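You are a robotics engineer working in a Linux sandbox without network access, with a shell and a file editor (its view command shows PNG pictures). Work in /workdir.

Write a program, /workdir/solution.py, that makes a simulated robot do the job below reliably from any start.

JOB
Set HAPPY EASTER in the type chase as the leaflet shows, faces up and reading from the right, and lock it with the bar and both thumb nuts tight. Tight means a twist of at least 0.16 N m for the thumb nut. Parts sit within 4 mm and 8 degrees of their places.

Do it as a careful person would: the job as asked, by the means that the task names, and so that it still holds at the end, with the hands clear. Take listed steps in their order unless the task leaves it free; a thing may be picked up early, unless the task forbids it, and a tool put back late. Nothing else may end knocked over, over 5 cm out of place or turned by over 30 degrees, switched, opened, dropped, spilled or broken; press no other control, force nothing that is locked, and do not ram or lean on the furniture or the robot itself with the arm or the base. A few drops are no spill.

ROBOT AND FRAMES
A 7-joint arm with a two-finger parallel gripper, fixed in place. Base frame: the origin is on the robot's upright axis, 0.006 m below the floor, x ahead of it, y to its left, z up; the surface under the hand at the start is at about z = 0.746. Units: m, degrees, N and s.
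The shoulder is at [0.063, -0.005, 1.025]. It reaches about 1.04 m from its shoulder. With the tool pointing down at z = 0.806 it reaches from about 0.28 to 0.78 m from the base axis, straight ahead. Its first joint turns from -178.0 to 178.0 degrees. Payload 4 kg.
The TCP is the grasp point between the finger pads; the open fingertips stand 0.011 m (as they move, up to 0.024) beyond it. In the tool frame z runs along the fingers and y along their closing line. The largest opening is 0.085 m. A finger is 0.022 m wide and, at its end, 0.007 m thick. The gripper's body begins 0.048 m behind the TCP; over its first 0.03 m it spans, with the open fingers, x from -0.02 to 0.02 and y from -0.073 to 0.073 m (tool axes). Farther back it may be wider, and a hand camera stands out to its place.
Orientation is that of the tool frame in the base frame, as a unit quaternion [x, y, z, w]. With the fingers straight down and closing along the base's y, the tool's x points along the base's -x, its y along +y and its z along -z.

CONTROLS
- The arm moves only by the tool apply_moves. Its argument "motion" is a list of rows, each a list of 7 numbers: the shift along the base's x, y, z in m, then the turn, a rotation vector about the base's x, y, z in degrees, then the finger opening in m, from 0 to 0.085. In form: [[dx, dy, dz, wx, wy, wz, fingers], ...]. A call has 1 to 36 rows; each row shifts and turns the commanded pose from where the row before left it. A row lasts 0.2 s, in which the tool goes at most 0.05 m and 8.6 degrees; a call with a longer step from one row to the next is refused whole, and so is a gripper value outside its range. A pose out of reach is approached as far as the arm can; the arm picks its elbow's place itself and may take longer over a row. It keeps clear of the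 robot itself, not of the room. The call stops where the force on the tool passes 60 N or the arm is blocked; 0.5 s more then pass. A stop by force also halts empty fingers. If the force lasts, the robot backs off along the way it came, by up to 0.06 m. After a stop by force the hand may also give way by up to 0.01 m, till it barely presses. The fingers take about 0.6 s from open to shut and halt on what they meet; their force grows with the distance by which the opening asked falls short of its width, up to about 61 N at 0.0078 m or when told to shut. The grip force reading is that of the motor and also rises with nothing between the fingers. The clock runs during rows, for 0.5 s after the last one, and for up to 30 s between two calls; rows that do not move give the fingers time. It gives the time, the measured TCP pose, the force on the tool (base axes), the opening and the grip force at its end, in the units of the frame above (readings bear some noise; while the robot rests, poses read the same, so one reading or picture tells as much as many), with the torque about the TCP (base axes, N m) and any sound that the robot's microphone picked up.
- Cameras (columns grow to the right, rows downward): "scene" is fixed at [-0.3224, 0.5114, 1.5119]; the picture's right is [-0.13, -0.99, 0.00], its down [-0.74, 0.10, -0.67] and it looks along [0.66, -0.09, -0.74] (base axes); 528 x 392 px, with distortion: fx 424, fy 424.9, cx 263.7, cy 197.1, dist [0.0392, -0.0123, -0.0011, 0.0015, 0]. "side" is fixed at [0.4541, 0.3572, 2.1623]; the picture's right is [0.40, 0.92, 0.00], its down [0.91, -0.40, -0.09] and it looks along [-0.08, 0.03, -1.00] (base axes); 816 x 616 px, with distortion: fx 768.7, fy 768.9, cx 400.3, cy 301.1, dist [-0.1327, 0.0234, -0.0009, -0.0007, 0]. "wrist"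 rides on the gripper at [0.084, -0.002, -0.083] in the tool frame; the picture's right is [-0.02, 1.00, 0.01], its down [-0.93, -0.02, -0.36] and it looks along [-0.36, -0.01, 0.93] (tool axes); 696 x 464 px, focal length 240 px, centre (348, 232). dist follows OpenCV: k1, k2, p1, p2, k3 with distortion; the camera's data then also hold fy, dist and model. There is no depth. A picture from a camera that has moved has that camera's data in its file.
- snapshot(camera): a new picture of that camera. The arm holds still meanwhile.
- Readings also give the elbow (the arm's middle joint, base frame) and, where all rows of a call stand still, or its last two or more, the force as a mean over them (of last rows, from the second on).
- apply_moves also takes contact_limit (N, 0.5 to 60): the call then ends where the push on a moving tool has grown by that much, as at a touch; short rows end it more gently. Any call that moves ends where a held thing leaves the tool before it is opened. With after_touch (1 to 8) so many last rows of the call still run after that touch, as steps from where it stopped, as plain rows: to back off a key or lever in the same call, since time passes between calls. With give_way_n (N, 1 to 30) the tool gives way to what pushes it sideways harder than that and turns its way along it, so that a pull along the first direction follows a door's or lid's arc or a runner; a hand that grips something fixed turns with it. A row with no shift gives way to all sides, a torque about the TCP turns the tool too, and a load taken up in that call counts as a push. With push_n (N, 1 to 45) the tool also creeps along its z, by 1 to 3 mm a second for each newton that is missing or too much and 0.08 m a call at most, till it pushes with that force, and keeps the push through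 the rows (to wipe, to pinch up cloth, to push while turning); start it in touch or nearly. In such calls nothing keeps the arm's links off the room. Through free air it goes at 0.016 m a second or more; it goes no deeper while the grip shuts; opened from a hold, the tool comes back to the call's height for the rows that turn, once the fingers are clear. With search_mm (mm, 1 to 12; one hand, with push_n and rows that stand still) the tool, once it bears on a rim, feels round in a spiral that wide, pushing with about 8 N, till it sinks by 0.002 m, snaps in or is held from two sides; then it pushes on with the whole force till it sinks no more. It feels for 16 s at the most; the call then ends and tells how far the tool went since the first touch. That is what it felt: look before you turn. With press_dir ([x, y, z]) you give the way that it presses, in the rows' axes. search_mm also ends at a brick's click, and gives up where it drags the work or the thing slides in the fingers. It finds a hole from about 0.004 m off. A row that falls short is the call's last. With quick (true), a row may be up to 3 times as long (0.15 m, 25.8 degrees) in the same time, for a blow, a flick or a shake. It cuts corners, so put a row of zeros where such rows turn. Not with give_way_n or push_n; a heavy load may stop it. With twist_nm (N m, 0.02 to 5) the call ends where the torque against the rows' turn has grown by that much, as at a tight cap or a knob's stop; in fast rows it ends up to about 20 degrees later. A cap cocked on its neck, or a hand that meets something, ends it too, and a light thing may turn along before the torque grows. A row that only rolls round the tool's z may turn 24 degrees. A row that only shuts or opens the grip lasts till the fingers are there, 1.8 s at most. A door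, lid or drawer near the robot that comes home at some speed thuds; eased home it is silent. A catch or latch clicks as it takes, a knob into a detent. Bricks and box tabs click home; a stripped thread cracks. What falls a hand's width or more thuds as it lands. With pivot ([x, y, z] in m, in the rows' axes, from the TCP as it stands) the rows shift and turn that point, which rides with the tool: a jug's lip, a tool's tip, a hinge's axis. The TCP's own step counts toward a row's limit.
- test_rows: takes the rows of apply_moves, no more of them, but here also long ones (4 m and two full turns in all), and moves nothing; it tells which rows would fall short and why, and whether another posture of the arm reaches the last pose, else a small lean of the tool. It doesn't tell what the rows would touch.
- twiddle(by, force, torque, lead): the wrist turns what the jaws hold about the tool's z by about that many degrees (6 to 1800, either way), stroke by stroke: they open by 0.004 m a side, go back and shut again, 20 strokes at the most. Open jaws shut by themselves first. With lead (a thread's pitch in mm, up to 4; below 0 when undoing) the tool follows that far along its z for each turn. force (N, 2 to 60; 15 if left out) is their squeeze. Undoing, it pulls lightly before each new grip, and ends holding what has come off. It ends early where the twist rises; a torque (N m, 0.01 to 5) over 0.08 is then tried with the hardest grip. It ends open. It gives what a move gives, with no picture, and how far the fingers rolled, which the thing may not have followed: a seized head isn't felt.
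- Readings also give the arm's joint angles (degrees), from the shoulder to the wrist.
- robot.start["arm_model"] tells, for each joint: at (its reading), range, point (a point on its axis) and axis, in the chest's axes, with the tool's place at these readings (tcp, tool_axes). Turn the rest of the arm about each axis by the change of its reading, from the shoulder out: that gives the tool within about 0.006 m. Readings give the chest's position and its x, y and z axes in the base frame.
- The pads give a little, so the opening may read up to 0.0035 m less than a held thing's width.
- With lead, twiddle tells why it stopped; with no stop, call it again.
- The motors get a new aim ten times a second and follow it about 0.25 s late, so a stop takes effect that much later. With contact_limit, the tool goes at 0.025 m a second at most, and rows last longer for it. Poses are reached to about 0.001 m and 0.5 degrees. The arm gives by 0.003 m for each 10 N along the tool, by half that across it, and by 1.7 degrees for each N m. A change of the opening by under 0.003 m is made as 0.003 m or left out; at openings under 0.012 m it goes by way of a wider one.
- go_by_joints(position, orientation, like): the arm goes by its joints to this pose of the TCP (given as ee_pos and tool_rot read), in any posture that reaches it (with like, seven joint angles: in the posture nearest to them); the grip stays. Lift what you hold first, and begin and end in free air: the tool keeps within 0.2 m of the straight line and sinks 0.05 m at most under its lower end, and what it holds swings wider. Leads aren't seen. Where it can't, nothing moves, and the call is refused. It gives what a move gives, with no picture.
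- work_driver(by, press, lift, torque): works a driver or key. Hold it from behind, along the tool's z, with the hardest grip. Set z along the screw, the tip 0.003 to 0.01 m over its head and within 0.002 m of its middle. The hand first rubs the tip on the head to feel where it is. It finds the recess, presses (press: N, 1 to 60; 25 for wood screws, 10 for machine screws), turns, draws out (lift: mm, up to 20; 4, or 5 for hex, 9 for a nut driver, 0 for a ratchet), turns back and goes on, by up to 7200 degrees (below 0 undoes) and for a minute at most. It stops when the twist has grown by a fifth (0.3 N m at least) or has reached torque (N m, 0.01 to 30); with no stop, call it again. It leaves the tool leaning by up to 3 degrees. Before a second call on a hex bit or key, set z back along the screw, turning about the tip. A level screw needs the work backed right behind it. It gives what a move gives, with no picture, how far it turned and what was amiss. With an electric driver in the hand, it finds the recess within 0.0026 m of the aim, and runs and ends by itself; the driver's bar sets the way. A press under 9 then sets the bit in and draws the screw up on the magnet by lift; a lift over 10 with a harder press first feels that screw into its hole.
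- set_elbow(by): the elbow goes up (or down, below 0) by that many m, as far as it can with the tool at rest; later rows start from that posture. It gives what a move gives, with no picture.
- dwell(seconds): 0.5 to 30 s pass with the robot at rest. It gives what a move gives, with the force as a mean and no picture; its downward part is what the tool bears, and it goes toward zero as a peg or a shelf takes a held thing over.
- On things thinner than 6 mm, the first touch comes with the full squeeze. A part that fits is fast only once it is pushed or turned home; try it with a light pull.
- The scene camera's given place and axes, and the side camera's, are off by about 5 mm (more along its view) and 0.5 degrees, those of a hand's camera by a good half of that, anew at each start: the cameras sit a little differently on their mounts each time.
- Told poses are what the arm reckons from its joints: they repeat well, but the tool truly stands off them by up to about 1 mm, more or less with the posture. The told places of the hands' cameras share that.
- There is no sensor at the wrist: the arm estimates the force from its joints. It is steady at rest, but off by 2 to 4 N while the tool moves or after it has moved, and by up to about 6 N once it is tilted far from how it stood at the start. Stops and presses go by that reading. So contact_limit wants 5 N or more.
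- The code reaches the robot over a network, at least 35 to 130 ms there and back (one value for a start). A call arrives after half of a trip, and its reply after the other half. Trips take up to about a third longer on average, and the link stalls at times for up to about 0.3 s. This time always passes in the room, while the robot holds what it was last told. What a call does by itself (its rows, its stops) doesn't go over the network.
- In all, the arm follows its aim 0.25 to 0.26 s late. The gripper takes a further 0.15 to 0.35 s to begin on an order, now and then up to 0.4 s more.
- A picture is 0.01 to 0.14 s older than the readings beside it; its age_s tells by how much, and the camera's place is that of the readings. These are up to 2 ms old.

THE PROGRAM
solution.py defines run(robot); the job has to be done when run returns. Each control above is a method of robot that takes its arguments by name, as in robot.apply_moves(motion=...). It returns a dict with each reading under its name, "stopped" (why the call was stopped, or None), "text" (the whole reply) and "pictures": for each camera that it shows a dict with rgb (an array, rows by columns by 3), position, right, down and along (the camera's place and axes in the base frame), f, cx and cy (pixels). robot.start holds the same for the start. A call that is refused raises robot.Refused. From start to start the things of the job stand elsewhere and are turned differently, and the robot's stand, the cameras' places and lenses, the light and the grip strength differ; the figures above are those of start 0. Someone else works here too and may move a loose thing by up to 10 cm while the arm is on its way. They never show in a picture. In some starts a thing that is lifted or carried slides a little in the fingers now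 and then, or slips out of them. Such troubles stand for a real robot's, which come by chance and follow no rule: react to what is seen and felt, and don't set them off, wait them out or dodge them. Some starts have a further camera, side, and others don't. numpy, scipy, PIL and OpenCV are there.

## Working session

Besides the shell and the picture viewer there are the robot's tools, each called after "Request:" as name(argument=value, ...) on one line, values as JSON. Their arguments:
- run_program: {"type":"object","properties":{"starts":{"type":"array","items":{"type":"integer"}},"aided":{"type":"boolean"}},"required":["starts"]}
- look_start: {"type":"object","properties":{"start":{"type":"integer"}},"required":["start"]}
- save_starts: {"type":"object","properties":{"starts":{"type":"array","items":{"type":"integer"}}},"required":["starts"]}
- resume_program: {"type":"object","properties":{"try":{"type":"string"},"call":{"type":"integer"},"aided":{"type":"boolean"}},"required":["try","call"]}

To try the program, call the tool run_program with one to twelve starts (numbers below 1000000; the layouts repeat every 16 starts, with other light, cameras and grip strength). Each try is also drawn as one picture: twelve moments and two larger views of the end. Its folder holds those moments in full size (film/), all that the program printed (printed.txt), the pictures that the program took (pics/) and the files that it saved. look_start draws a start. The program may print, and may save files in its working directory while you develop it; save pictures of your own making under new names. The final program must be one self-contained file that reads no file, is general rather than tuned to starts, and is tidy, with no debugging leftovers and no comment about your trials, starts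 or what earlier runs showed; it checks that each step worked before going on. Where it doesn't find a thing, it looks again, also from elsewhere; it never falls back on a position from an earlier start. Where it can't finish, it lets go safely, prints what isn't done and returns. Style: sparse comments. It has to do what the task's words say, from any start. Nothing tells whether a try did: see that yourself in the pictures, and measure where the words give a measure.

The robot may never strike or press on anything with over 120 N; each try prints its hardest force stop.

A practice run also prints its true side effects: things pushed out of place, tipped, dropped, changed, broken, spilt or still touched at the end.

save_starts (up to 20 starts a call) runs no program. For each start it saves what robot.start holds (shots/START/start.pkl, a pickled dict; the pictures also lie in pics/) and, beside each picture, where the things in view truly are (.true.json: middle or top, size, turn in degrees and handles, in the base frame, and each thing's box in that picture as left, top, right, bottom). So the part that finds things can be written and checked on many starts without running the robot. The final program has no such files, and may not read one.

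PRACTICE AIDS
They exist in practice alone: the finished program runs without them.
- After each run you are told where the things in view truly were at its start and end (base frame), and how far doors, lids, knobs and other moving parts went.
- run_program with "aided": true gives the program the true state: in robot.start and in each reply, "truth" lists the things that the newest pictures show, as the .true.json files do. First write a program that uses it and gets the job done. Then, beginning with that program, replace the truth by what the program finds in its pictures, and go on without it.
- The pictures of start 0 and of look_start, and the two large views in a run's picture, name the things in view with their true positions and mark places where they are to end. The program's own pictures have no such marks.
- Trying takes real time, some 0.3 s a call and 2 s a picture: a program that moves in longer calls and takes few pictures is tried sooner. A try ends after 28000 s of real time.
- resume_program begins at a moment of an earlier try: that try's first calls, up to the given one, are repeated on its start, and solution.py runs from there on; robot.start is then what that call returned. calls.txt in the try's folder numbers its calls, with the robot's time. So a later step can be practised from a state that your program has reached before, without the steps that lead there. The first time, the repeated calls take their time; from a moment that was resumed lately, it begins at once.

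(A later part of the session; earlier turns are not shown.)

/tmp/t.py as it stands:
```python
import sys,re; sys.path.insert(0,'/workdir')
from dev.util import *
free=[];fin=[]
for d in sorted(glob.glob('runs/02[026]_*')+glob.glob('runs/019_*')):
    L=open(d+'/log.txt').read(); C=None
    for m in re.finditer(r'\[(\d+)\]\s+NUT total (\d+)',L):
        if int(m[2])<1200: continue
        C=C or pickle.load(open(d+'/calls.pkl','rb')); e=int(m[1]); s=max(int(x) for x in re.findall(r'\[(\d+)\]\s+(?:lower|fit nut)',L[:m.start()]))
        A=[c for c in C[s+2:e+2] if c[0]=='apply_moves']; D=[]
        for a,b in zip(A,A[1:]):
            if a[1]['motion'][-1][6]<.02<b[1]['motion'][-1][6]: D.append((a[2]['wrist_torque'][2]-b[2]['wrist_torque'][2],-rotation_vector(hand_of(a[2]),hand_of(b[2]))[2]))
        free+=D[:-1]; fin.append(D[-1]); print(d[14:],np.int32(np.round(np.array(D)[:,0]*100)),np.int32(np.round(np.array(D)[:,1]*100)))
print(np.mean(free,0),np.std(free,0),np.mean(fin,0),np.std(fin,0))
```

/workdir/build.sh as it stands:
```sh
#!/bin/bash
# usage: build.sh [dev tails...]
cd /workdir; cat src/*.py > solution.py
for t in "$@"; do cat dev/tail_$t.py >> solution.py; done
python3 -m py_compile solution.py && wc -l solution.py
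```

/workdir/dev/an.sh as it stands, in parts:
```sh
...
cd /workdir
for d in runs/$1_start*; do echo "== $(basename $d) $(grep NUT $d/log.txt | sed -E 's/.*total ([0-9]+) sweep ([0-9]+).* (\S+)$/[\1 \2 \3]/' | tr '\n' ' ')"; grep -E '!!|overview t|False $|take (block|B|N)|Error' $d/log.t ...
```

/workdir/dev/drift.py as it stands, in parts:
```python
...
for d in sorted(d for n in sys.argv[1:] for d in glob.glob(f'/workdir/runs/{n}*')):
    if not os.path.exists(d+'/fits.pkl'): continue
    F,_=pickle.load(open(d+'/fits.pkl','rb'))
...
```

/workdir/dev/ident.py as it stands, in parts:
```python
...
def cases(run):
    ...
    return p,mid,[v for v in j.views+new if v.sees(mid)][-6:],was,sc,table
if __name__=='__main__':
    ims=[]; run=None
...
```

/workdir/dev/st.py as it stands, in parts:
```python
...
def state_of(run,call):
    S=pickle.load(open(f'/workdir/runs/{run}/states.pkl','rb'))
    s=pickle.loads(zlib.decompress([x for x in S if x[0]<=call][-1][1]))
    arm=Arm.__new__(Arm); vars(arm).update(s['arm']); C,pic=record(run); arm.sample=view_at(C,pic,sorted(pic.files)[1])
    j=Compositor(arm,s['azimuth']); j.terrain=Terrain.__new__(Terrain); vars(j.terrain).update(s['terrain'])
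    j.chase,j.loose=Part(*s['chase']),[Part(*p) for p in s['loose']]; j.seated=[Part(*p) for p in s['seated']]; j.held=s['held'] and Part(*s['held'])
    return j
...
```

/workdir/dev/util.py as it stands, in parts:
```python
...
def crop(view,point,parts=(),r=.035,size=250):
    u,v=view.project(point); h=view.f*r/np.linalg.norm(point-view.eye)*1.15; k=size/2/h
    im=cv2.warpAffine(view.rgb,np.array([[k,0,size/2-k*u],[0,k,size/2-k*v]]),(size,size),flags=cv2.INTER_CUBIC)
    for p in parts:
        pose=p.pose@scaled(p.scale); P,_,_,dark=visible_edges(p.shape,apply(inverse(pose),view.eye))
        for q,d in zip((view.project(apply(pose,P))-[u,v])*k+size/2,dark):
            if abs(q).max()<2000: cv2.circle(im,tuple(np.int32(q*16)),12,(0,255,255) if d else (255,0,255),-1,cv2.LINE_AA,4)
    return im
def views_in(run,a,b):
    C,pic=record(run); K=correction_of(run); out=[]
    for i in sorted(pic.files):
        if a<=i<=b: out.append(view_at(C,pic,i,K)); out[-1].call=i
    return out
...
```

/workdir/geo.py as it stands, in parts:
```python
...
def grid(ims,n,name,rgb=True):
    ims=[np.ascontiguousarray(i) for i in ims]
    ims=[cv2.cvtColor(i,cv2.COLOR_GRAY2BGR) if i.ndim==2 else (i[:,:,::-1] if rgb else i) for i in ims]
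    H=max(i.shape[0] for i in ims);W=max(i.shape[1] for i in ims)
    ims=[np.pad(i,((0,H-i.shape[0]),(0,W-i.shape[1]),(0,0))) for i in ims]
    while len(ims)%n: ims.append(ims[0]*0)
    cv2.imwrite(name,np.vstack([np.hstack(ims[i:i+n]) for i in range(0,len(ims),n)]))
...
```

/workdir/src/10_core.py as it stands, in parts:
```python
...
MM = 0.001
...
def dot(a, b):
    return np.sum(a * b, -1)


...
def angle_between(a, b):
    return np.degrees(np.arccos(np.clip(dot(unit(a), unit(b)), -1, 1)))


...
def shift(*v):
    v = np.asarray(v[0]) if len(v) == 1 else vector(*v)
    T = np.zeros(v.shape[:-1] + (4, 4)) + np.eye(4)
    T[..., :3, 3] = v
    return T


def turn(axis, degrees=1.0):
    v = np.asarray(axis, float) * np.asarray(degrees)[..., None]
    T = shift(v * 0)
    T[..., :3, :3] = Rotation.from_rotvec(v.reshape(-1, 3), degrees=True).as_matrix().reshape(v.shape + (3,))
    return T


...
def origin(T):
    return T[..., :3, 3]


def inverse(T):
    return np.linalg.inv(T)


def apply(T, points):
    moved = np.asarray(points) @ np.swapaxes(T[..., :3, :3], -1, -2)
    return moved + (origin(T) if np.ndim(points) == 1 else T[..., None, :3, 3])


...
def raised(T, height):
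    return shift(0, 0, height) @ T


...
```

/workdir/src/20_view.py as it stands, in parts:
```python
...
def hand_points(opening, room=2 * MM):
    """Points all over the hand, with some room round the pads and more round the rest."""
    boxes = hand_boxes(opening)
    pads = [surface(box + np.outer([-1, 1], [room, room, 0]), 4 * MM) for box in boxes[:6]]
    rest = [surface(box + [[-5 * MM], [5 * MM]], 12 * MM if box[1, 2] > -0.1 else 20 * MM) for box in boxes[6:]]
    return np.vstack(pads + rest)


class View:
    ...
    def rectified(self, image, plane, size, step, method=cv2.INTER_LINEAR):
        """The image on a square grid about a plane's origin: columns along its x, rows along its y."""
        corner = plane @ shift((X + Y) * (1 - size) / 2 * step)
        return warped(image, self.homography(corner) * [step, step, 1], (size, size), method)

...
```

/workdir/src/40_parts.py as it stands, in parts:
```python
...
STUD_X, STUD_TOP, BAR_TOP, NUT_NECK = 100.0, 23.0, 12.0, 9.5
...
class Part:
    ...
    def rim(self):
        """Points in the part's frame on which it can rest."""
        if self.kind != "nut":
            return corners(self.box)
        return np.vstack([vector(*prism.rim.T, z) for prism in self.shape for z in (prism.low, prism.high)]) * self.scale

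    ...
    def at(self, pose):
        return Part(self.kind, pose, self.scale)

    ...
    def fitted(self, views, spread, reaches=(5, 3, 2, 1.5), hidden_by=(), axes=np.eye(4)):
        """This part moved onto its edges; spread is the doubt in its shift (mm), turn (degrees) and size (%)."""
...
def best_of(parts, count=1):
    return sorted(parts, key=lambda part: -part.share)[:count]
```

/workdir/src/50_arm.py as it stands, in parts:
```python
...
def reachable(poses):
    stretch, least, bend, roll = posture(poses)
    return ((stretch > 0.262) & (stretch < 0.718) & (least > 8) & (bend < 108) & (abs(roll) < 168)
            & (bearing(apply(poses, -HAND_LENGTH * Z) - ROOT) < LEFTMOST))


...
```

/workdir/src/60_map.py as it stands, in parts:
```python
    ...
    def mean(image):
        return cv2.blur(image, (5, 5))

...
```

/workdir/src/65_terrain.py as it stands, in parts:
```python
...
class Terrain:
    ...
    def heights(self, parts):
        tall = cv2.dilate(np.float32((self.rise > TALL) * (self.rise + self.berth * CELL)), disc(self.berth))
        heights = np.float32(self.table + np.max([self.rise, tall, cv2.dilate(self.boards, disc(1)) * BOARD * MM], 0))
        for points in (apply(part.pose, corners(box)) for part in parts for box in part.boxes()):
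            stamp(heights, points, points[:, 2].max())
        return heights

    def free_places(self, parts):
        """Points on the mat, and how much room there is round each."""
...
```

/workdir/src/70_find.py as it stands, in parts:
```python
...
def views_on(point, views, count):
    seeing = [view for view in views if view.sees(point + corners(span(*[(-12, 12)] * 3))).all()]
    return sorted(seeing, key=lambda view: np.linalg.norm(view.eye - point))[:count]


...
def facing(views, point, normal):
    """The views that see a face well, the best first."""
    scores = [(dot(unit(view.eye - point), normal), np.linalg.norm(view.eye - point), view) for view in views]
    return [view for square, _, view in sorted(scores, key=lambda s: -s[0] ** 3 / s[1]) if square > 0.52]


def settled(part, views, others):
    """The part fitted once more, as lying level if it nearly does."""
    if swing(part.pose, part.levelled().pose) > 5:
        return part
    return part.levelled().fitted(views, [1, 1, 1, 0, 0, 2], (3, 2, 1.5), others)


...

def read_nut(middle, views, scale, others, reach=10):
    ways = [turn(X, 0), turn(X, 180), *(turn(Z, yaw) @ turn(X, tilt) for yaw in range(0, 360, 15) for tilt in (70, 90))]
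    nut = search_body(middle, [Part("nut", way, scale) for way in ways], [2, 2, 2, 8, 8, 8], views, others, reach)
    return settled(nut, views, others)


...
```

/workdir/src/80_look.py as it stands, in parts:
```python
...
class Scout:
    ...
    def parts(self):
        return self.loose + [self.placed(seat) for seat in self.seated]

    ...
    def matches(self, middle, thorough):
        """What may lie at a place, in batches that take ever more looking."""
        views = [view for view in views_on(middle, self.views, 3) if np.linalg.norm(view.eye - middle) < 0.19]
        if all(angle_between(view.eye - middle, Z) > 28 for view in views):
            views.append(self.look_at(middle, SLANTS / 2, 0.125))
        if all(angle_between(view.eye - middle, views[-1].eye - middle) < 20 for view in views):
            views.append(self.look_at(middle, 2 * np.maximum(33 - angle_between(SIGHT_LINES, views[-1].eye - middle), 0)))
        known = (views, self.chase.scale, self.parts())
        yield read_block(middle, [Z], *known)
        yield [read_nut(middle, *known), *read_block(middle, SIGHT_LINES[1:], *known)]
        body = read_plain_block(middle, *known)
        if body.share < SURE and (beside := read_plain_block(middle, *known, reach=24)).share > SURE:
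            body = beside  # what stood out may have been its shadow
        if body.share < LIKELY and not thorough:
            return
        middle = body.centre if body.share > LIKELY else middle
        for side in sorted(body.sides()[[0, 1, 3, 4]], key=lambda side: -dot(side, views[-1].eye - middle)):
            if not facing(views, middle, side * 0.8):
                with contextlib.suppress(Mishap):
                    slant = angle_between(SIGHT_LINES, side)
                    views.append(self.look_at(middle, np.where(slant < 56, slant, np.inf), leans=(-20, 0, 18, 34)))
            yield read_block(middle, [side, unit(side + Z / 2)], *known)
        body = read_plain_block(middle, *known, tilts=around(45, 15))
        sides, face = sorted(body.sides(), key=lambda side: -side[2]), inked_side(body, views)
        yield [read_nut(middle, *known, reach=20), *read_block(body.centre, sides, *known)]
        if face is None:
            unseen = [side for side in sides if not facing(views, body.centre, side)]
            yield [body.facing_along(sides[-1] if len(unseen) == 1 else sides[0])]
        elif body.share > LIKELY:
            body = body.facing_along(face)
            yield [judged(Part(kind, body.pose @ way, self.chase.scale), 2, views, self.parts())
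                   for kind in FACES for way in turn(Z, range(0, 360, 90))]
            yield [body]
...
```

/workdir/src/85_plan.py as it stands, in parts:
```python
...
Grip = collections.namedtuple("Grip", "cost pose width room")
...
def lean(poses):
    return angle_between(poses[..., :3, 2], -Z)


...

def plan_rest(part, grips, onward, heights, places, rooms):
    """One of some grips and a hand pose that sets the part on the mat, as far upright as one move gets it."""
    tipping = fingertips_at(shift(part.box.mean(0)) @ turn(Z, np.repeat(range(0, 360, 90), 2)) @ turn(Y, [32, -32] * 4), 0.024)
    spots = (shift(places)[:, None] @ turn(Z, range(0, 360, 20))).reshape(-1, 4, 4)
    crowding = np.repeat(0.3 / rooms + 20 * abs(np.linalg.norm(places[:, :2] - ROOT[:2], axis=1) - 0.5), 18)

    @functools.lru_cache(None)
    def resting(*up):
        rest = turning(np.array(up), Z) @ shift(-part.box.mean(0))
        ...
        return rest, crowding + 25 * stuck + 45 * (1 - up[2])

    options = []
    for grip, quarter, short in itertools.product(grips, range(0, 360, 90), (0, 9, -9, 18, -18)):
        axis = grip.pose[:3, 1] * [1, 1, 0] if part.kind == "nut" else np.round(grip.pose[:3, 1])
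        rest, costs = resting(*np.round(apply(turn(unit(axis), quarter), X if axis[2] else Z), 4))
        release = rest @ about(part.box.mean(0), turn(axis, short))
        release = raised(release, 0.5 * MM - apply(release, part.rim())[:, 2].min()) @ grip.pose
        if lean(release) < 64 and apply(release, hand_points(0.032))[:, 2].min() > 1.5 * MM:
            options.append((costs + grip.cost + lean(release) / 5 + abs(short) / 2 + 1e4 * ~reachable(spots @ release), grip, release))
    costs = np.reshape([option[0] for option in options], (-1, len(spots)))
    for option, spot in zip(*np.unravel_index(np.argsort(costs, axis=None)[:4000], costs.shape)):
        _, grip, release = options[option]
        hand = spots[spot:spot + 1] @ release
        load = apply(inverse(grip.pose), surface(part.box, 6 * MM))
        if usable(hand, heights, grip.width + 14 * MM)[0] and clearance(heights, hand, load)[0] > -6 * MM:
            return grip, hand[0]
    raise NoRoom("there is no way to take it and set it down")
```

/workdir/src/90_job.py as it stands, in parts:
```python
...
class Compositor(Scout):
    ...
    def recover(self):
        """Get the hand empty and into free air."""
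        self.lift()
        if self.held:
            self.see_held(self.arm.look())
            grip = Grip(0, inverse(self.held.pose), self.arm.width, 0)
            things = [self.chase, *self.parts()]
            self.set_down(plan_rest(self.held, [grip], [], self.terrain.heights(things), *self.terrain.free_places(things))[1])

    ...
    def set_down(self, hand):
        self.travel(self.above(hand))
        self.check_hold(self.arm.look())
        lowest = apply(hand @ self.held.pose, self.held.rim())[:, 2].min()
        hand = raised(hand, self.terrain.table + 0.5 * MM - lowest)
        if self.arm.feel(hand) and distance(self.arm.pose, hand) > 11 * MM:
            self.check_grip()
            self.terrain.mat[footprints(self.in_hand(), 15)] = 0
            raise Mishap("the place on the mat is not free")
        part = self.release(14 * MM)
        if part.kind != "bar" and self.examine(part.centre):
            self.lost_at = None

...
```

View /workdir/v/a.jpg

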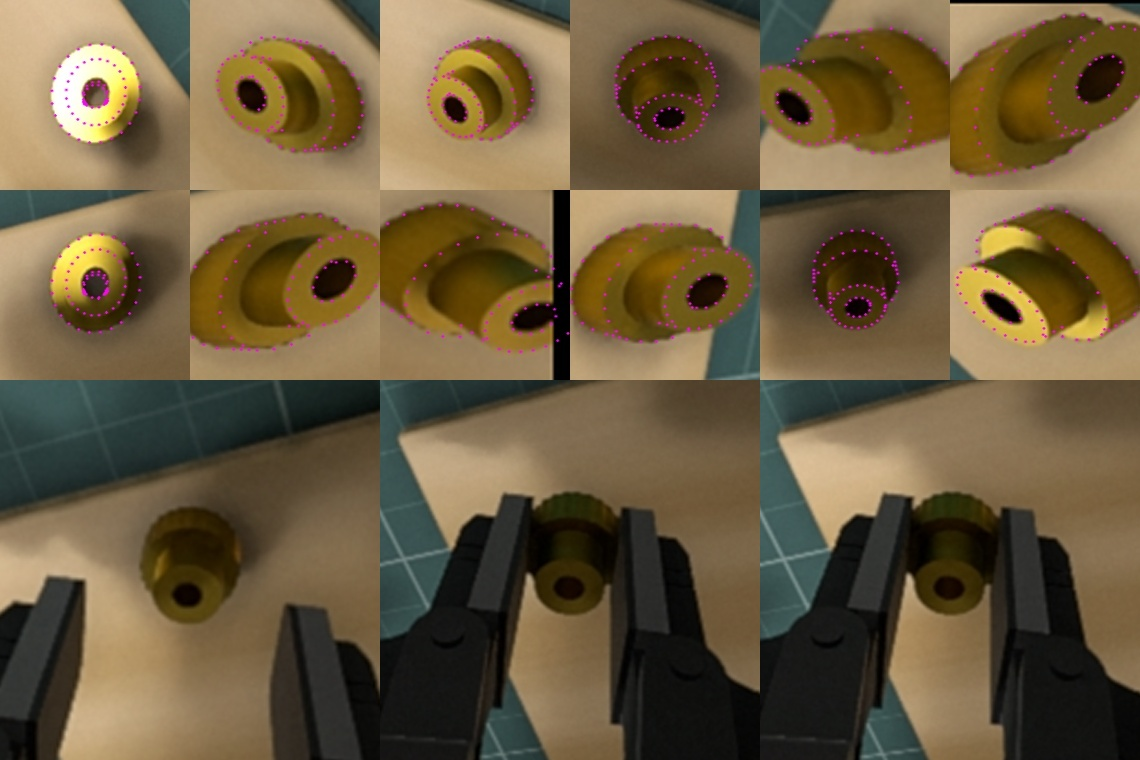

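```bash
cd /workdir && grep -n "SURE\b.*=\|LIKELY.*=" src/*.py | head -3; sed -n 1,30p src/40_parts.py | cut -c1-170 | grep -n "NUT\|nut"; python3 - <<'EOF'
from dev.util import *
sc=0.92815; ims=[]
for a,b in((757,768),(864,876)):
    V=views_in('039_start70004',a,b); print([v.call for v in V],[round(float(angle_between(v.eye-[.5986,.2466,.75],Z))) for v in V],[round(float(np.linalg.norm(v.eye-[.5986,.2466,.75])),2) for v in V])
    for n in (2,3,4,6):
        out=[]
        for pose in (shift(.5986,.2466,.7588)@turn(X,180),shift(.5986,.2466,.731),shift(.5986,.2466,.740)):
            p=Part('nut',pose,sc).fitted(V[:n],[1,1,1,0,0,2],(3,2,1.5)); out.append((round(origin(p.pose)[2]*1000,1),round(p.share,2)))
            if n==2 and len(out)<3: ims+=[crop(v,p.centre,[p],.018,280) for v in V[:2]]
        print(n,out)
grid(ims,4,'v/a.jpg')
EOF
```

```text
src/70_find.py:5:SURE, LIKELY = 0.74, 0.58  # how well a shape matches the pictures
src/80_look.py:246:        if body.share < SURE and (beside := read_plain_block(middle, *known, reach=24)).share > SURE:
8:SIZES = {"chase": (230.4, 95.2, 23.0), "forme": (230.4, 95.2, 23.0), "bar": (222.0, 24.0, 12.0), "nut": (22.6, 22.6, 20.0),
10:STUD_X, STUD_TOP, BAR_TOP, NUT_NECK = 100.0, 23.0, 12.0, 9.5
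16:NEEDED = collections.Counter(["bar", *(kind for _, row in ROWS for kind in row), "nut", "nut"])
[758, 760, 762, 764, 766, 768] [3, 37, 36, 35, 54, 37] [0.12, 0.17, 0.13, 0.13, 0.22, 0.17]
2 [(np.float64(758.5), np.float64(0.63)), (np.float64(730.7), np.float64(0.6)), (np.float64(739.9), np.float64(0.43))]
3 [(np.float64(758.9), np.float64(0.65)), (np.float64(731.0), np.float64(0.63)), (np.float64(740.2), np.float64(0.39))]
4 [(np.float64(758.5), np.float64(0.66)), (np.float64(731.0), np.float64(0.61)), (np.float64(740.1), np.float64(0.38))]
6 [(np.float64(758.8), np.float64(0.65)), (np.float64(731.3), np.float64(0.62)), (np.float64(740.3), np.float64(0.39))]
[865, 867, 869, 872, 874, 876] [3, 37, 53, 38, 35, 53] [0.12, 0.17, 0.22, 0.17, 0.13, 0.17]
2 [(np.float64(758.6), np.float64(0.54)), (np.float64(731.0), np.float64(0.63)), (np.float64(740.1), np.float64(0.45))]
3 [(np.float64(758.5), np.float64(0.59)), (np.float64(731.0), np.float64(0.66)), (np.float64(740.1), np.float64(0.48))]
4 [(np.float64(758.4), np.float64(0.61)), (np.float64(730.9), np.float64(0.63)), (np.float64(740.0), np.float64(0.45))]
6 [(np.float64(758.6), np.float64(0.61)), (np.float64(731.1), np.float64(0.61)), (np.float64(740.2), np.float64(0.42))]
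```

View /workdir/v/a.jpg

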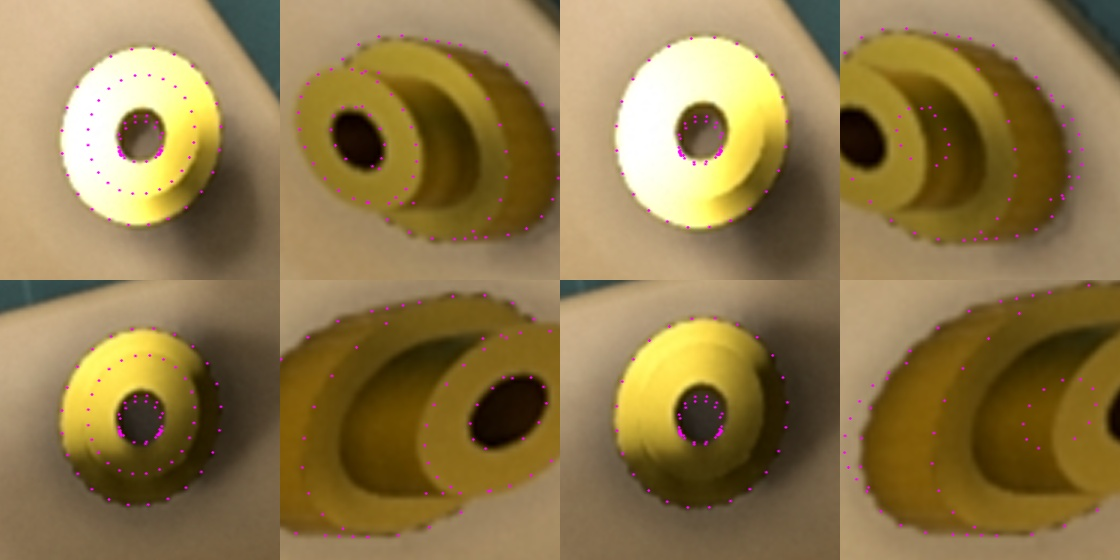

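```bash
cd /workdir && cp -r src old/src_039 && python3 - <<'EOF'
from dev.ed import *
sub('70','''def read_nut(middle,''','''def bore_contrast(nut, view):
    """How much darker than its rim the picture is where the nut's bore should be, from 0 to 1."""
    end = nut.pose @ shift(0, 0, nut.size[2] * (dot(view.eye - nut.centre, nut.pose[:3, 2]) > 0))
    red = view.rectified(view.rgb, end, 13, nut.scale * MM)[..., 0] + 5.0
    radius = np.hypot(*(np.indices(red.shape) - 6))
    return np.clip(3 * (1 - np.percentile(red[radius < 2.5], 75) / np.percentile(red[abs(radius - 5) < 1], 20)), 0, 1)


def read_nut(middle,''','''    return settled(nut, views, others)
''','''    inverted = nut.at(nut.pose @ shift(0, 0, nut.size[2] + NUT_NECK * MM * scale) @ turn(X, 180))  # with its head in the same place
    for guess in (nut, inverted.fitted(views, [1, 1, 1, 4, 4, 4], (3, 2, 1.5), others)):
        nut = settled(guess, views, others)
        ends = [view for side in (1, -1) for view in facing(views, nut.centre, side * nut.pose[:3, 2])]
        nut.raw = nut.share, [round(float(bore_contrast(nut, view)), 1) for view in ends]
        nut.share += 0.3 * np.mean([bore_contrast(nut, view) - 0.5 for view in ends] or [0])
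        yield nut
''')
sub('80','yield [read_nut(middle, *known), ','yield [*read_nut(middle, *known), ','yield [read_nut(middle, *known, reach=20), ','yield [*read_nut(middle, *known, reach=20), ')
EOF
cat > dev/nuts.py <<'EOF'
"""read_nut on recorded identify cases"""
from dev.ident import *
from multiprocessing import Pool
def one(a):
    run,call,(prev,mid,th,was),table,sc=a
    try:
        V=views_in(run,prev-8,call); new=[v for v in V if v.call>prev]
        old=[v for v in views_on(mid,[v for v in V if v.call<=prev and v.opening>.07],3) if np.linalg.norm(v.eye-mid)<.19]
        out=[]
        for W in [(old+new)[:max(2,len(old))]]+[old+new]*(len(new)>2):
            out.append([(round(float(p.tilt)),round(float(p.share),2),round(float(p.raw[0]),2),p.raw[1]) for p in best_of(read_nut(mid,W,sc,[]),2)])
        return run,call,was,out
    except Exception as e: return run,call,was,repr(e)
if __name__=='__main__':
    jobs=[]
    for d in sorted(glob.glob('runs/0[23]*')):
        run=os.path.basename(d)
        if not os.path.exists(d+'/fits.pkl') or not glob.glob(d+'/pics/*'): continue
        try: cs,table,sc=cases(run)
        except Exception: continue
        for c,v in cs.items():
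            odd=v[3].startswith('nut') and 'tilt 0.0' not in v[3]
            if odd or run[:3]=='039' or run[:3]=='032' and (v[3][:3] in('nut','Non','blo') or 'tilt 0.0' not in v[3]): jobs.append((run,c,v,table,sc))
    print(len(jobs),flush=True)
    pickle.dump(Pool(2).map(one,jobs,4),open('v/nuts.pkl','wb'))
EOF
time python3 -m dev.nuts
```

```text
317
numpy/_core/fromnumeric.py:3860: RuntimeWarning: Mean of empty slice.
  return _methods._mean(a, axis=axis, dtype=dtype,
numpy/_core/_methods.py:144: RuntimeWarning: invalid value encountered in scalar divide
  ret = ret.dtype.type(ret / rcount)
numpy/_core/fromnumeric.py:3860: RuntimeWarning: Mean of empty slice.
  return _methods._mean(a, axis=axis, dtype=dtype,
numpy/_core/_methods.py:144: RuntimeWarning: invalid value encountered in scalar divide
  ret = ret.dtype.type(ret / rcount)

real	3m16.965s
user	6m23.085s
sys	0m1.399s
```

```bash
cd /workdir; cat > dev/nuts_show.py <<'EOF'
import pickle,re,numpy as np
R=pickle.load(open('/workdir/v/nuts.pkl','rb'))
print('errors',sum(isinstance(r[3],str) for r in R)); R=[r for r in R if not isinstance(r[3],str)]
short=lambda w:re.sub(r'\(.*tilt','',w)
N=[r for r in R if r[2].startswith('nut')]; O=[r for r in R if not r[2].startswith('nut')]
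print('nuts',len(N),sorted(r[3][-1][0][1] for r in N)); print('margin',sorted(round(r[3][-1][0][1]-r[3][-1][1][1],2) for r in N)[:8])
for r in N:
    if 'tilt 0.0' not in r[2] or r[3][0][0][1]<.84: print(r[0],r[1],short(r[2]),r[3])
print('others',len(O))
for r in sorted(O,key=lambda r:-max(o[0][1] for o in r[3]))[:8]: print(r[0],r[1],short(r[2]),[o[0] for o in r[3]])
EOF
python3 dev/nuts_show.py
```

```text
errors 0
nuts 52 [0.35, 0.49, 0.52, 0.67, 0.69, 0.69, 0.73, 0.75, 0.76, 0.78, 0.78, 0.79, 0.8, 0.81, 0.87, 0.88, 0.88, 0.92, 0.93, 0.93, 0.94, 0.95, 0.95, 0.96, 0.97, 0.97, 0.97, 0.98, 0.98, 0.98, 0.99, 1.0, 1.0, 1.0, 1.0, 1.01, 1.01, 1.01, 1.01, 1.02, 1.02, 1.03, 1.03, 1.04, 1.04, 1.04, 1.05, 1.07, 1.07, 1.07, 1.08, 1.1]
margin [0.12, 0.13, 0.13, 0.14, 0.23, 0.23, 0.27, 0.29]
020_start120 455.0 nut 180.0) s0.73  [[(180, 0.78, 0.63, [1.0, 1.0]), (0, 0.68, 0.68, [1.0, 0.0])], [(180, 0.88, 0.73, [1.0, 1.0, 1.0, 1.0, 1.0, 1.0]), (0, 0.55, 0.65, [1.0, 0.0, 0.0, 0.0, 0.0, 0.0])]]
020_start120 513.0 nut 80.6) s0.59  [[(71, 0.67, 0.67, []), (109, 0.4, 0.4, [])], [(70, 0.79, 0.64, [1.0]), (111, 0.25, 0.4, [0.0])]]
020_start120 536.0 nut 180.0) s0.68  [[(180, 0.31, 0.31, [1.0, 0.0]), (0, 0.29, 0.29, [1.0, 0.0])], [(180, 0.69, 0.58, [1.0, 0.0, 1.0, 1.0, 1.0, 1.0, 1.0]), (0, 0.42, 0.52, [1.0, 0.0, 0.0, 0.0, 0.0, 0.0, 0.0])]]
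020_start120 567.0 nut 90.0) s0.87  [[(90, 0.49, 0.49, []), (90, 0.36, 0.36, [])]]
024_start17 608.0 nut 101.9) s0.67  [[(102, 0.68, 0.68, []), (77, 0.49, 0.49, [])], [(100, 0.35, 0.5, [0.0, 0.0]), (79, 0.23, 0.38, [0.0, 0.0])]]
026_start22 1854.0 nut 70.3) s0.66  [[(72, 0.74, 0.74, []), (109, 0.56, 0.56, [])], [(70, 0.69, 0.64, [0.7]), (110, 0.3, 0.45, [0.0, 0.0])]]
026_start26 1396.0 nut 90.0) s0.77  [[(90, 0.75, 0.75, []), (90, 0.61, 0.61, [])]]
026_start26 1435.0 nut 90.0) s0.93  [[(90, 1.07, 0.92, [1.0]), (90, 0.5, 0.65, [0.0])]]
026_start26 1468.0 nut 90.0) s0.72  [[(90, 0.55, 0.7, [0.0]), (90, 0.35, 0.5, [0.0])], [(90, 0.67, 0.64, [1.0, 0.8, 0.0]), (90, 0.34, 0.49, [0.0, 0.0, 0.0])]]
026_start26 1490.0 nut 90.0) s0.77  [[(90, 0.52, 0.67, [0.0]), (90, 0.39, 0.54, [0.0])]]
026_start26 1507.0 nut 70.8) s0.80  [[(71, 0.78, 0.78, []), (110, 0.55, 0.55, [])]]
032_start5010 67.1 nut 0.0) s0.75  [[(0, 0.73, 0.73, [0.0, 1.0]), (180, 0.3, 0.45, [0.0, 0.0])]]
032_start5013 79.0 nut 0.0) s0.85  [[(0, 0.81, 0.66, [1.0]), (180, 0.38, 0.48, [0.2])]]
039_start70001 631.0 nut 0.0) s0.73  [[(0, 0.82, 0.73, [0.6, 1.0]), (180, 0.33, 0.48, [0.0, 0.0])], [(0, 0.78, 0.69, [0.8, 1.0, 1.0, 1.0, 1.0, 0.0]), (180, 0.3, 0.45, [0.0, 0.0, 0.0, 0.0, 0.0, 0.0])]]
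039_start70004 768.0 nut 180.0) s0.66  [[(180, 0.76, 0.61, [1.0, 1.0]), (0, 0.6, 0.6, [1.0, 0.0])], [(180, 0.8, 0.65, [1.0, 1.0, 1.0, 1.0, 1.0, 1.0]), (0, 0.51, 0.61, [1.0, 0.0, 0.0, 0.0, 0.0, 0.0])]]
039_start70004 876.0 nut 0.0) s0.65  [[(180, 0.71, 0.56, [1.0, 1.0]), (0, 0.66, 0.66, [1.0, 0.0])], [(180, 0.76, 0.62, [0.9, 1.0, 1.0, 1.0, 1.0]), (0, 0.53, 0.62, [1.0, 0.0, 0.0, 0.0, 0.0])]]
others 265
039_start70001 124.0 A 0.0) s0.81  [(90, 0.72, 0.72, [])]
039_start70004 108.0 Y 0.0) s0.91  [(85, 0.72, 0.72, [])]
032_start5024 505.0 A 24.3) s0.61  [(73, 0.69, 0.69, [])]
032_start5014 141.0 None  [(90, 0.64, 0.64, []), (90, 0.47, 0.62, [0.0])]
039_start70000 405.0 None  [(69, 0.63, 0.63, []), (90, 0.32, 0.47, [0.0, 0.0])]
032_start5008 324.0 block 0.0) s0.90  [(90, 0.61, 0.61, []), (95, 0.25, 0.4, [0.0])]
032_start5014 396.0 A 90.0) s0.80  [(84, 0.61, 0.61, []), (73, 0.41, 0.41, [])]
039_start70001 158.0 None  [(67, 0.61, 0.61, [])]
```

```bash
cd /workdir && python3 - <<'EOF'
from dev.ed import *
sub('70','''        nut.share += 0.3 * np.mean([bore_contrast(nut, view) - 0.5 for view in ends] or [0])
''','''        nut.share += 0.3 * nut.pose[2, 2] ** 2 * np.percentile([bore_contrast(nut, view) - 0.5 for view in ends] or [0], 25)
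''')
sub('85','''        if lean(release) < 64 and apply(release, hand_points(0.032))[:, 2].min() > 1.5 * MM:
            options.append((costs + grip.cost + lean(release) / 5 + abs(short) / 2 + 1e4 * ~reachable(spots @ release), grip, release))
''','''        gap = max(1.5 * MM - apply(release, hand_points(0.032))[:, 2].min(), 0)  # under a part that sits deep in the fingers
        if lean(release) < 64 and gap <= most_gap:
            costs = costs + grip.cost + lean(release) / 5 + abs(short) / 2 + 200 * (gap > 0) + 5 * gap / MM
            options.append((costs + 1e4 * ~reachable(spots @ release), grip, raised(release, gap)))
''','def plan_rest(part, grips, onward, heights, places, rooms):','def plan_rest(part, grips, onward, heights, places, rooms, most_gap=0.0):')
sub('90','*self.terrain.free_places(things))[1])','*self.terrain.free_places(things), 0.03)[1])',
'''        lowest = apply(hand @ self.held.pose, self.held.rim())[:, 2].min()
''','''        lowest = apply(hand, np.vstack([apply(self.held.pose, self.held.rim()), hand_points(0.032)]))[:, 2].min()
''')
EOF
python3 -m dev.nuts 2>/dev/null; python3 dev/nuts_show.py | cut -c1-200 | sed -n '1,12p;18,24p'; cat src/50_arm.py
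```

```text
317
errors 0
nuts 52 [0.49, 0.49, 0.64, 0.64, 0.66, 0.66, 0.67, 0.73, 0.75, 0.77, 0.78, 0.8, 0.8, 0.81, 0.87, 0.88, 0.88, 0.92, 0.92, 0.93, 0.93, 0.94, 0.95, 0.95, 0.96, 0.97, 0.97, 0.97, 0.98, 0.98, 0.98, 0.99, 1
margin [0.12, 0.13, 0.13, 0.14, 0.15, 0.21, 0.23, 0.27]
020_start120 455.0 nut 180.0) s0.73  [[(180, 0.78, 0.63, [1.0, 1.0]), (0, 0.6, 0.68, [1.0, 0.0])], [(180, 0.88, 0.73, [1.0, 1.0, 1.0, 1.0, 1.0, 1.0]), (0, 0.5, 0.65, [1.0, 0.0, 0.0, 0.0, 0.0, 0.0])]]
020_start120 513.0 nut 80.6) s0.59  [[(71, 0.67, 0.67, []), (109, 0.4, 0.4, [])], [(70, 0.66, 0.64, [1.0]), (111, 0.38, 0.4, [0.0])]]
020_start120 536.0 nut 180.0) s0.68  [[(180, 0.24, 0.31, [1.0, 0.0]), (0, 0.21, 0.29, [1.0, 0.0])], [(180, 0.73, 0.58, [1.0, 0.0, 1.0, 1.0, 1.0, 1.0, 1.0]), (0, 0.37, 0.52, [1.0, 0.0, 0.0, 0.0, 0.0, 0
020_start120 567.0 nut 90.0) s0.87  [[(90, 0.49, 0.49, []), (90, 0.36, 0.36, [])]]
024_start17 608.0 nut 101.9) s0.67  [[(102, 0.68, 0.68, []), (77, 0.49, 0.49, [])], [(100, 0.49, 0.5, [0.0, 0.0]), (79, 0.37, 0.38, [0.0, 0.0])]]
026_start22 1854.0 nut 70.3) s0.66  [[(72, 0.74, 0.74, []), (109, 0.56, 0.56, [])], [(70, 0.64, 0.64, [0.7]), (110, 0.43, 0.45, [0.0, 0.0])]]
026_start26 1396.0 nut 90.0) s0.77  [[(90, 0.75, 0.75, []), (90, 0.61, 0.61, [])]]
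026_start26 1435.0 nut 90.0) s0.93  [[(90, 0.92, 0.92, [1.0]), (90, 0.65, 0.65, [0.0])]]
026_start26 1468.0 nut 90.0) s0.72  [[(90, 0.7, 0.7, [0.0]), (90, 0.5, 0.5, [0.0])], [(90, 0.64, 0.64, [1.0, 0.8, 0.0]), (90, 0.49, 0.49, [0.0, 0.0, 0.0])]]
039_start70004 768.0 nut 180.0) s0.66  [[(180, 0.76, 0.61, [1.0, 1.0]), (0, 0.52, 0.6, [1.0, 0.0])], [(180, 0.8, 0.65, [1.0, 1.0, 1.0, 1.0, 1.0, 1.0]), (0, 0.46, 0.61, [1.0, 0.0, 0.0, 0.0, 0.0, 0.0])]
039_start70004 876.0 nut 0.0) s0.65  [[(180, 0.71, 0.56, [1.0, 1.0]), (0, 0.58, 0.66, [1.0, 0.0])], [(180, 0.77, 0.62, [0.9, 1.0, 1.0, 1.0, 1.0]), (0, 0.47, 0.62, [1.0, 0.0, 0.0, 0.0, 0.0])]]
others 265
039_start70001 124.0 A 0.0) s0.81  [(90, 0.72, 0.72, [])]
039_start70004 108.0 Y 0.0) s0.91  [(85, 0.72, 0.72, [])]
032_start5024 505.0 A 24.3) s0.61  [(73, 0.69, 0.69, [])]
032_start5014 141.0 None  [(90, 0.64, 0.64, []), (90, 0.62, 0.62, [0.0])]


# ---------------------------------------------------------------- the arm

ROOT = np.array([0.06, 0.0, 1.025])
UPPER_ARM, FOREARM, HAND_LENGTH = 0.4208, 0.3143, 0.3095
MAST = np.array([-0.09, 0.2])  # on the robot's stand
LEFTMOST = 103  # farther left, the forearm meets the mast
DOWN = turn(X, 180)


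def posture(poses):
    """The wrist's distance from the shoulder, its least bend wherever the elbow is, and its bend and roll with the elbow on top."""
    arm = origin(poses) - HAND_LENGTH * poses[..., :3, 2] - ROOT
    stretch = np.linalg.norm(arm, axis=-1, keepdims=True)
    out = (UPPER_ARM ** 2 - FOREARM ** 2 + stretch ** 2) / (2 * stretch)
    up = unit(np.cross(arm, np.cross(Z, arm)))
    forearm = arm - unit(arm) * out - up * np.sqrt(np.maximum(UPPER_ARM ** 2 - out ** 2, 0))
    hinge = np.cross(forearm, poses[..., :3, 2])
    roll = bearing(vector(-dot(hinge, poses[..., :3, 1]), dot(hinge, poses[..., :3, 0])))
    least = angle_between(arm, poses[..., :3, 2]) - angle_between(arm, forearm)
    return stretch[..., 0], least, angle_between(forearm, poses[..., :3, 2]), roll


def reachable(poses):
    stretch, least, bend, roll = posture(poses)
    return ((stretch > 0.262) & (stretch < 0.718) & (least > 8) & (bend < 108) & (abs(roll) < 168)
            & (bearing(apply(poses, -HAND_LENGTH * Z) - ROOT) < LEFTMOST))


def from_stance(stance):
    """A hand pose from azimuth, radius and height, its twist, and its lean outward and to the left."""
    azimuth, radius, z, twist, outward, left = np.moveaxis(np.asarray(stance, float), -1, 0)
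    return (shift(*ROOT[:2], z) @ turn(Z, azimuth) @ shift(radius, 0, 0) @ turn(vector(left, -outward, 0))
            @ turn(Z, twist) @ DOWN)


def to_stance(pose):
    azimuth = bearing(origin(pose) - ROOT)
    local = turn(Z, -azimuth) @ shift(*-ROOT[:2], 0) @ pose
    lean = unit(local[..., :2, 2]) * angle_between(local[..., :3, 2], -Z)[..., None]
    twist = bearing((turn(vector(-lean[..., 1], lean[..., 0], 0)) @ local)[..., :3, 0])
    roll = posture(pose)[3]
    return vector(azimuth, local[..., 0, 3], local[..., 2, 3], roll + wrap(twist - roll), lean[..., 0], lean[..., 1])


def effort(a, b):
    """About how many rows it takes from one stance to another."""
    change = b - a
    way = np.linalg.norm(change[..., :3] * vector(np.radians(np.maximum(a, b)[..., 1]), 1, 1), axis=-1)
    spin = np.hypot(change[..., 0] + change[..., 3], np.linalg.norm(change[..., 4:], axis=-1))
    return np.maximum(way / 0.045, spin / 8)


def gap(a, b):
    return np.r_[(origin(b) - origin(a)) / MM, rotation_vector(a, b)]


def straight(a, b, step=0.049):
    count = 1 + int(max(distance(a, b) / step, swing(a, b) / 8.4))
    return [nudged(a, gap(a, b) * (i + 1) / count) for i in range(count)]


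class Arm:
    def __init__(self, robot):
        self.robot, self.opening, self.correction, self.cramped = robot, OPEN, np.eye(4), False
        self.note(robot.start, afresh=True)
        self.sample = self.look()
        self.mount = inverse(self.pose) @ self.sample.told

    def note(self, reply, afresh=False):
        self.pose = shift(reply["ee_pos"])
        self.pose[:3, :3] = Rotation.from_quat(reply["tool_rot"]).as_matrix()
        self.stance, self.joints = to_stance(self.pose), reply["joint angles"]
        self.stance[3] = self.joints[6] + wrap(self.stance[3] - self.joints[6])
        self.width, self.twist = reply["width"], reply["wrist_torque"][2]
        if afresh or reply["stopped"]:
            self.aim, self.readings = self.pose, 0
        return reply

    def follow(self, poses, rest=0, **options):
        """Go through some poses; returns why the arm stopped early, if it did."""
        poses = np.array([self.aim, *(p for a, b in zip([self.aim, *poses], poses) for p in straight(a, b))])
        steps = np.c_[np.diff(origin(poses), axis=0), rotation_vector(poses[:-1], poses[1:])].round(6).tolist()
        rows = [step + [self.opening] for step in steps + [[0.0] * 6] * rest]
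        self.aim = poses[-1]
        for first in range(0, len(rows), 36):
            reply = self.note(self.robot.apply_moves(motion=rows[first:first + 36], **options))
            if reply["stopped"]:
                return reply["stopped"]
            if "out of reach" in reply["text"]:
                self.note(reply, afresh=True)
                self.cramped = True
                return "a pose is out of reach"
        return None

    def go(self, poses, rest=1, **options):
        """A move through free air. Where such moves end tells where the commanded pose lies."""
        stopped = self.follow(poses, rest, **options)
        if stopped:
            raise Mishap(stopped)
        self.readings = 1 if distance(self.aim, self.pose) > 2 * MM or swing(self.aim, self.pose) > 1.5 else self.readings + 1
        self.aim = nudged(self.aim, gap(self.aim, self.pose) / min(self.readings, 4))
        if distance(self.pose, poses[-1]) > 10 * MM or swing(self.pose, poses[-1]) > 5:
            raise Mishap("the arm fell short of a pose")

    def square_up(self, stance):
        """Go to a stance high in the air, with the elbow on top."""
        pose, self.cramped = from_stance(stance), False
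        try:
            self.note(self.robot.go_by_joints(position=origin(pose).tolist(), like=[stance[0], 10, 0, 85, 0, 80, stance[3]],
                                              orientation=Rotation.from_matrix(pose[:3, :3]).as_quat().tolist()), afresh=True)
        except self.robot.Refused:
            self.sweep(stance)

    def mind_elbow(self):
        """Raise the elbow if it has swung farther aside than the hand's roll accounts for."""
        usual = -0.28 * self.joints[6]
        if abs(self.joints[2] - usual) > abs(usual) + 25:
            with contextlib.suppress(self.robot.Refused):
                self.note(self.robot.set_elbow(by=0.2), afresh=True)

    def sweep(self, stance):
        self.go(from_stance(np.linspace(self.stance, stance, 2 + int(effort(self.stance, stance)))[1:]), rest=2)

    def glide(self, pose, step=0.015, **options):
        self.go(straight(self.aim, pose, step), **options)

    def feel(self, *poses):
        """Go slowly through some poses; returns whether something was touched on the way."""
        steps = [p for a, b in zip([self.aim, *poses], poses) for p in straight(a, b, 3 * MM)]
        return self.follow(steps, contact_limit=7) is not None

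    def fingers(self, opening):
        self.opening = float(np.clip(opening, 0, OPEN))
        self.follow([self.aim], rest=2)

    def grips(self):
        return self.width > self.opening + 2 * MM

    def look(self):
        picture = self.robot.snapshot(camera="wrist")["pictures"]["wrist"]
        return View(picture, self.pose, self.width, self.correction)
```

```bash
cd /workdir && python3 - <<'EOF'
from dev.ed import *
sub('70','''        nut.raw = nut.share, [round(float(bore_contrast(nut, view)), 1) for view in ends]
''','','''def read_nut(middle, views, scale, others, reach=10):
''','''def read_nut(middle, views, scale, others, reach=10):
    """Matches for a nut near a point. Its head looks the same either way up, so its bore counts too."""
''','''  # with its head in the same place''','')
sub('85','        gap = max(1.5','        fall = max(1.5','gap <= most_gap','fall <= most_fall','200 * (gap > 0) + 5 * gap / MM','200 * (fall > 0) + 5 * fall / MM','most_gap=0.0','most_fall=0.0')
EOF
grep -n "def read_nut" -A 13 src/70_find.py; grep -n "fall" src/85_plan.py; echo '039_start70004 790 1' > dev/resume.txt; ./build.sh log job resume
```

```text
223:def read_nut(middle, views, scale, others, reach=10):
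224-    """Matches for a nut near a point. Its head looks the same either way up, so its bore counts too."""
225-    ways = [turn(X, 0), turn(X, 180), *(turn(Z, yaw) @ turn(X, tilt) for yaw in range(0, 360, 15) for tilt in (70, 90))]
226-    nut = search_body(middle, [Part("nut", way, scale) for way in ways], [2, 2, 2, 8, 8, 8], views, others, reach)
227-    inverted = nut.at(nut.pose @ shift(0, 0, nut.size[2] + NUT_NECK * MM * scale) @ turn(X, 180))
228-    for guess in (nut, inverted.fitted(views, [1, 1, 1, 4, 4, 4], (3, 2, 1.5), others)):
229-        nut = settled(guess, views, others)
230-        ends = [view for side in (1, -1) for view in facing(views, nut.centre, side * nut.pose[:3, 2])]
231-        nut.share += 0.3 * nut.pose[2, 2] ** 2 * np.percentile([bore_contrast(nut, view) - 0.5 for view in ends] or [0], 25)
232-        yield nut
233-
234-
235-def read_plain_block(middle, views, scale, others, reach=10, tilts=(0,)):
236-    """The best match for a block whose face is not in sight."""
106:def plan_rest(part, grips, onward, heights, places, rooms, most_fall=0.0):
126:        fall = max(1.5 * MM - apply(release, hand_points(0.032))[:, 2].min(), 0)  # under a part that sits deep in the fingers
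127:        if lean(release) < 64 and fall <= most_fall:
128:            costs = costs + grip.cost + lean(release) / 5 + abs(short) / 2 + 200 * (fall > 0) + 5 * fall / MM
2159 solution.py
```

```bash
cd /workdir && sed -i 's/raised(release, gap)/raised(release, fall)/' src/85_plan.py && sed -n 120,138p src/85_plan.py && ./build.sh log job resume && python3 - <<'EOF'
from dev.st import *
j=state_of('039_start70004',921); print(j.held and origin(j.held.pose), len(j.seated))
if j.held:
    things=[j.chase,*j.parts()]; g=Grip(0,inverse(j.held.pose),j.arm.width,0)
    _,hand=plan_rest(j.held,[g],[],j.terrain.heights(things),*j.terrain.free_places(things),0.03)
    print('lean',lean(hand),'part over table mm',(apply(hand@j.held.pose,j.held.rim())[:,2].min()-j.terrain.table)/MM)
j=state_of('039_start70004',790); print([p.kind for p in j.loose],len(j.seated))
EOF
```

```text
    options = []
    for grip, quarter, short in itertools.product(grips, range(0, 360, 90), (0, 9, -9, 18, -18)):
        axis = grip.pose[:3, 1] * [1, 1, 0] if part.kind == "nut" else np.round(grip.pose[:3, 1])
        rest, costs = resting(*np.round(apply(turn(unit(axis), quarter), X if axis[2] else Z), 4))
        release = rest @ about(part.box.mean(0), turn(axis, short))
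        release = raised(release, 0.5 * MM - apply(release, part.rim())[:, 2].min()) @ grip.pose
        fall = max(1.5 * MM - apply(release, hand_points(0.032))[:, 2].min(), 0)  # under a part that sits deep in the fingers
        if lean(release) < 64 and fall <= most_fall:
            costs = costs + grip.cost + lean(release) / 5 + abs(short) / 2 + 200 * (fall > 0) + 5 * fall / MM
            options.append((costs + 1e4 * ~reachable(spots @ release), grip, raised(release, fall)))
    costs = np.reshape([option[0] for option in options], (-1, len(spots)))
    for option, spot in zip(*np.unravel_index(np.argsort(costs, axis=None)[:4000], costs.shape)):
        _, grip, release = options[option]
        hand = spots[spot:spot + 1] @ release
        load = apply(inverse(grip.pose), surface(part.box, 6 * MM))
        if usable(hand, heights, grip.width + 14 * MM)[0] and clearance(heights, hand, load)[0] > -6 * MM:
            return grip, hand[0]
    raise NoRoom("there is no way to take it and set it down")
2159 solution.py
None 16
['N', 'B'] 16
```

Request:
resume_program(try="039_start70004", call=790)

```text
start 70004: the program ran to its end; ended at 2280 s after 522 calls; force stops 0; side effects: none; picture: runs/040_start70004/film.png
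truly, at the start (base frame, m): type chase middle [0.434, 0.377, 0.745], turned -52.0 degrees; daisy ornament block middle [0.08, 0.437, 0.743], turned 59.0 degrees; letter h block middle [0.259, 0.554, 0.751], turned 166.0 degrees; letter a block middle [0.483, 0.193, 0.751], turned -125.0 degrees; letter p block middle [0.247, 0.719, 0.743], turned 9.0 degrees; letter p block middle [0.224, 0.459, 0.751], turned -168.0 degrees; letter y block middle [0.339, 0.474, 0.743], turned 46.0 degrees; daisy ornament block middle [0.601, -0.006, 0.751], turned -19.0 degrees; letter e block middle [0.097, 0.542, 0.751], turned -178.0 degrees; letter a block middle [0.403, 0.072, 0.743], turned 140.0 degrees; letter s block middle [0.283, 0.417, 0.743], turned 122.0 degrees; letter t block middle [0.353, 0.13, 0.743], turned 113.0 degrees; letter e block middle [0.156, 0.657, 0.751], turned -65.0 degrees; letter r block middle [0.692, 0.207, 0.743], turned 34.0 degrees; egg ornament block middle [0.505, 0.137, 0.751], turned -147.0 degrees; lock bar middle [0.632, 0.151, 0.745], turned 135.0 degrees
truly, at the end (base frame, m): type chase middle [0.435, 0.381, 0.745], turned -54.0 degrees; daisy ornament block middle [0.484, 0.352, 0.748], turned -54.0 degrees; letter h block middle [0.474, 0.365, 0.748], turned -54.0 degrees; letter a block middle [0.463, 0.38, 0.748], turned -54.0 degrees; letter p block middle [0.443, 0.408, 0.748], turned -54.0 degrees; letter p block middle [0.453, 0.394, 0.748], turned -54.0 degrees; letter y block middle [0.433, 0.422, 0.748], turned -54.0 degrees; daisy ornament block middle [0.423, 0.435, 0.748], turned -54.0 degrees; letter e block middle [0.408, 0.38, 0.748], turned -54.0 degrees; letter a block middle [0.438, 0.339, 0.748],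 turned -54.0 degrees; letter s block middle [0.427, 0.353, 0.748], turned -54.0 degrees; letter t block middle [0.417, 0.366, 0.748], turned -54.0 degrees; letter e block middle [0.447, 0.325, 0.748], turned -54.0 degrees; letter r block middle [0.398, 0.393, 0.748], turned -54.0 degrees; egg ornament block middle [0.387, 0.409, 0.748], turned -53.0 degrees; lock bar middle [0.435, 0.381, 0.743], turned -54.0 degrees
done
```

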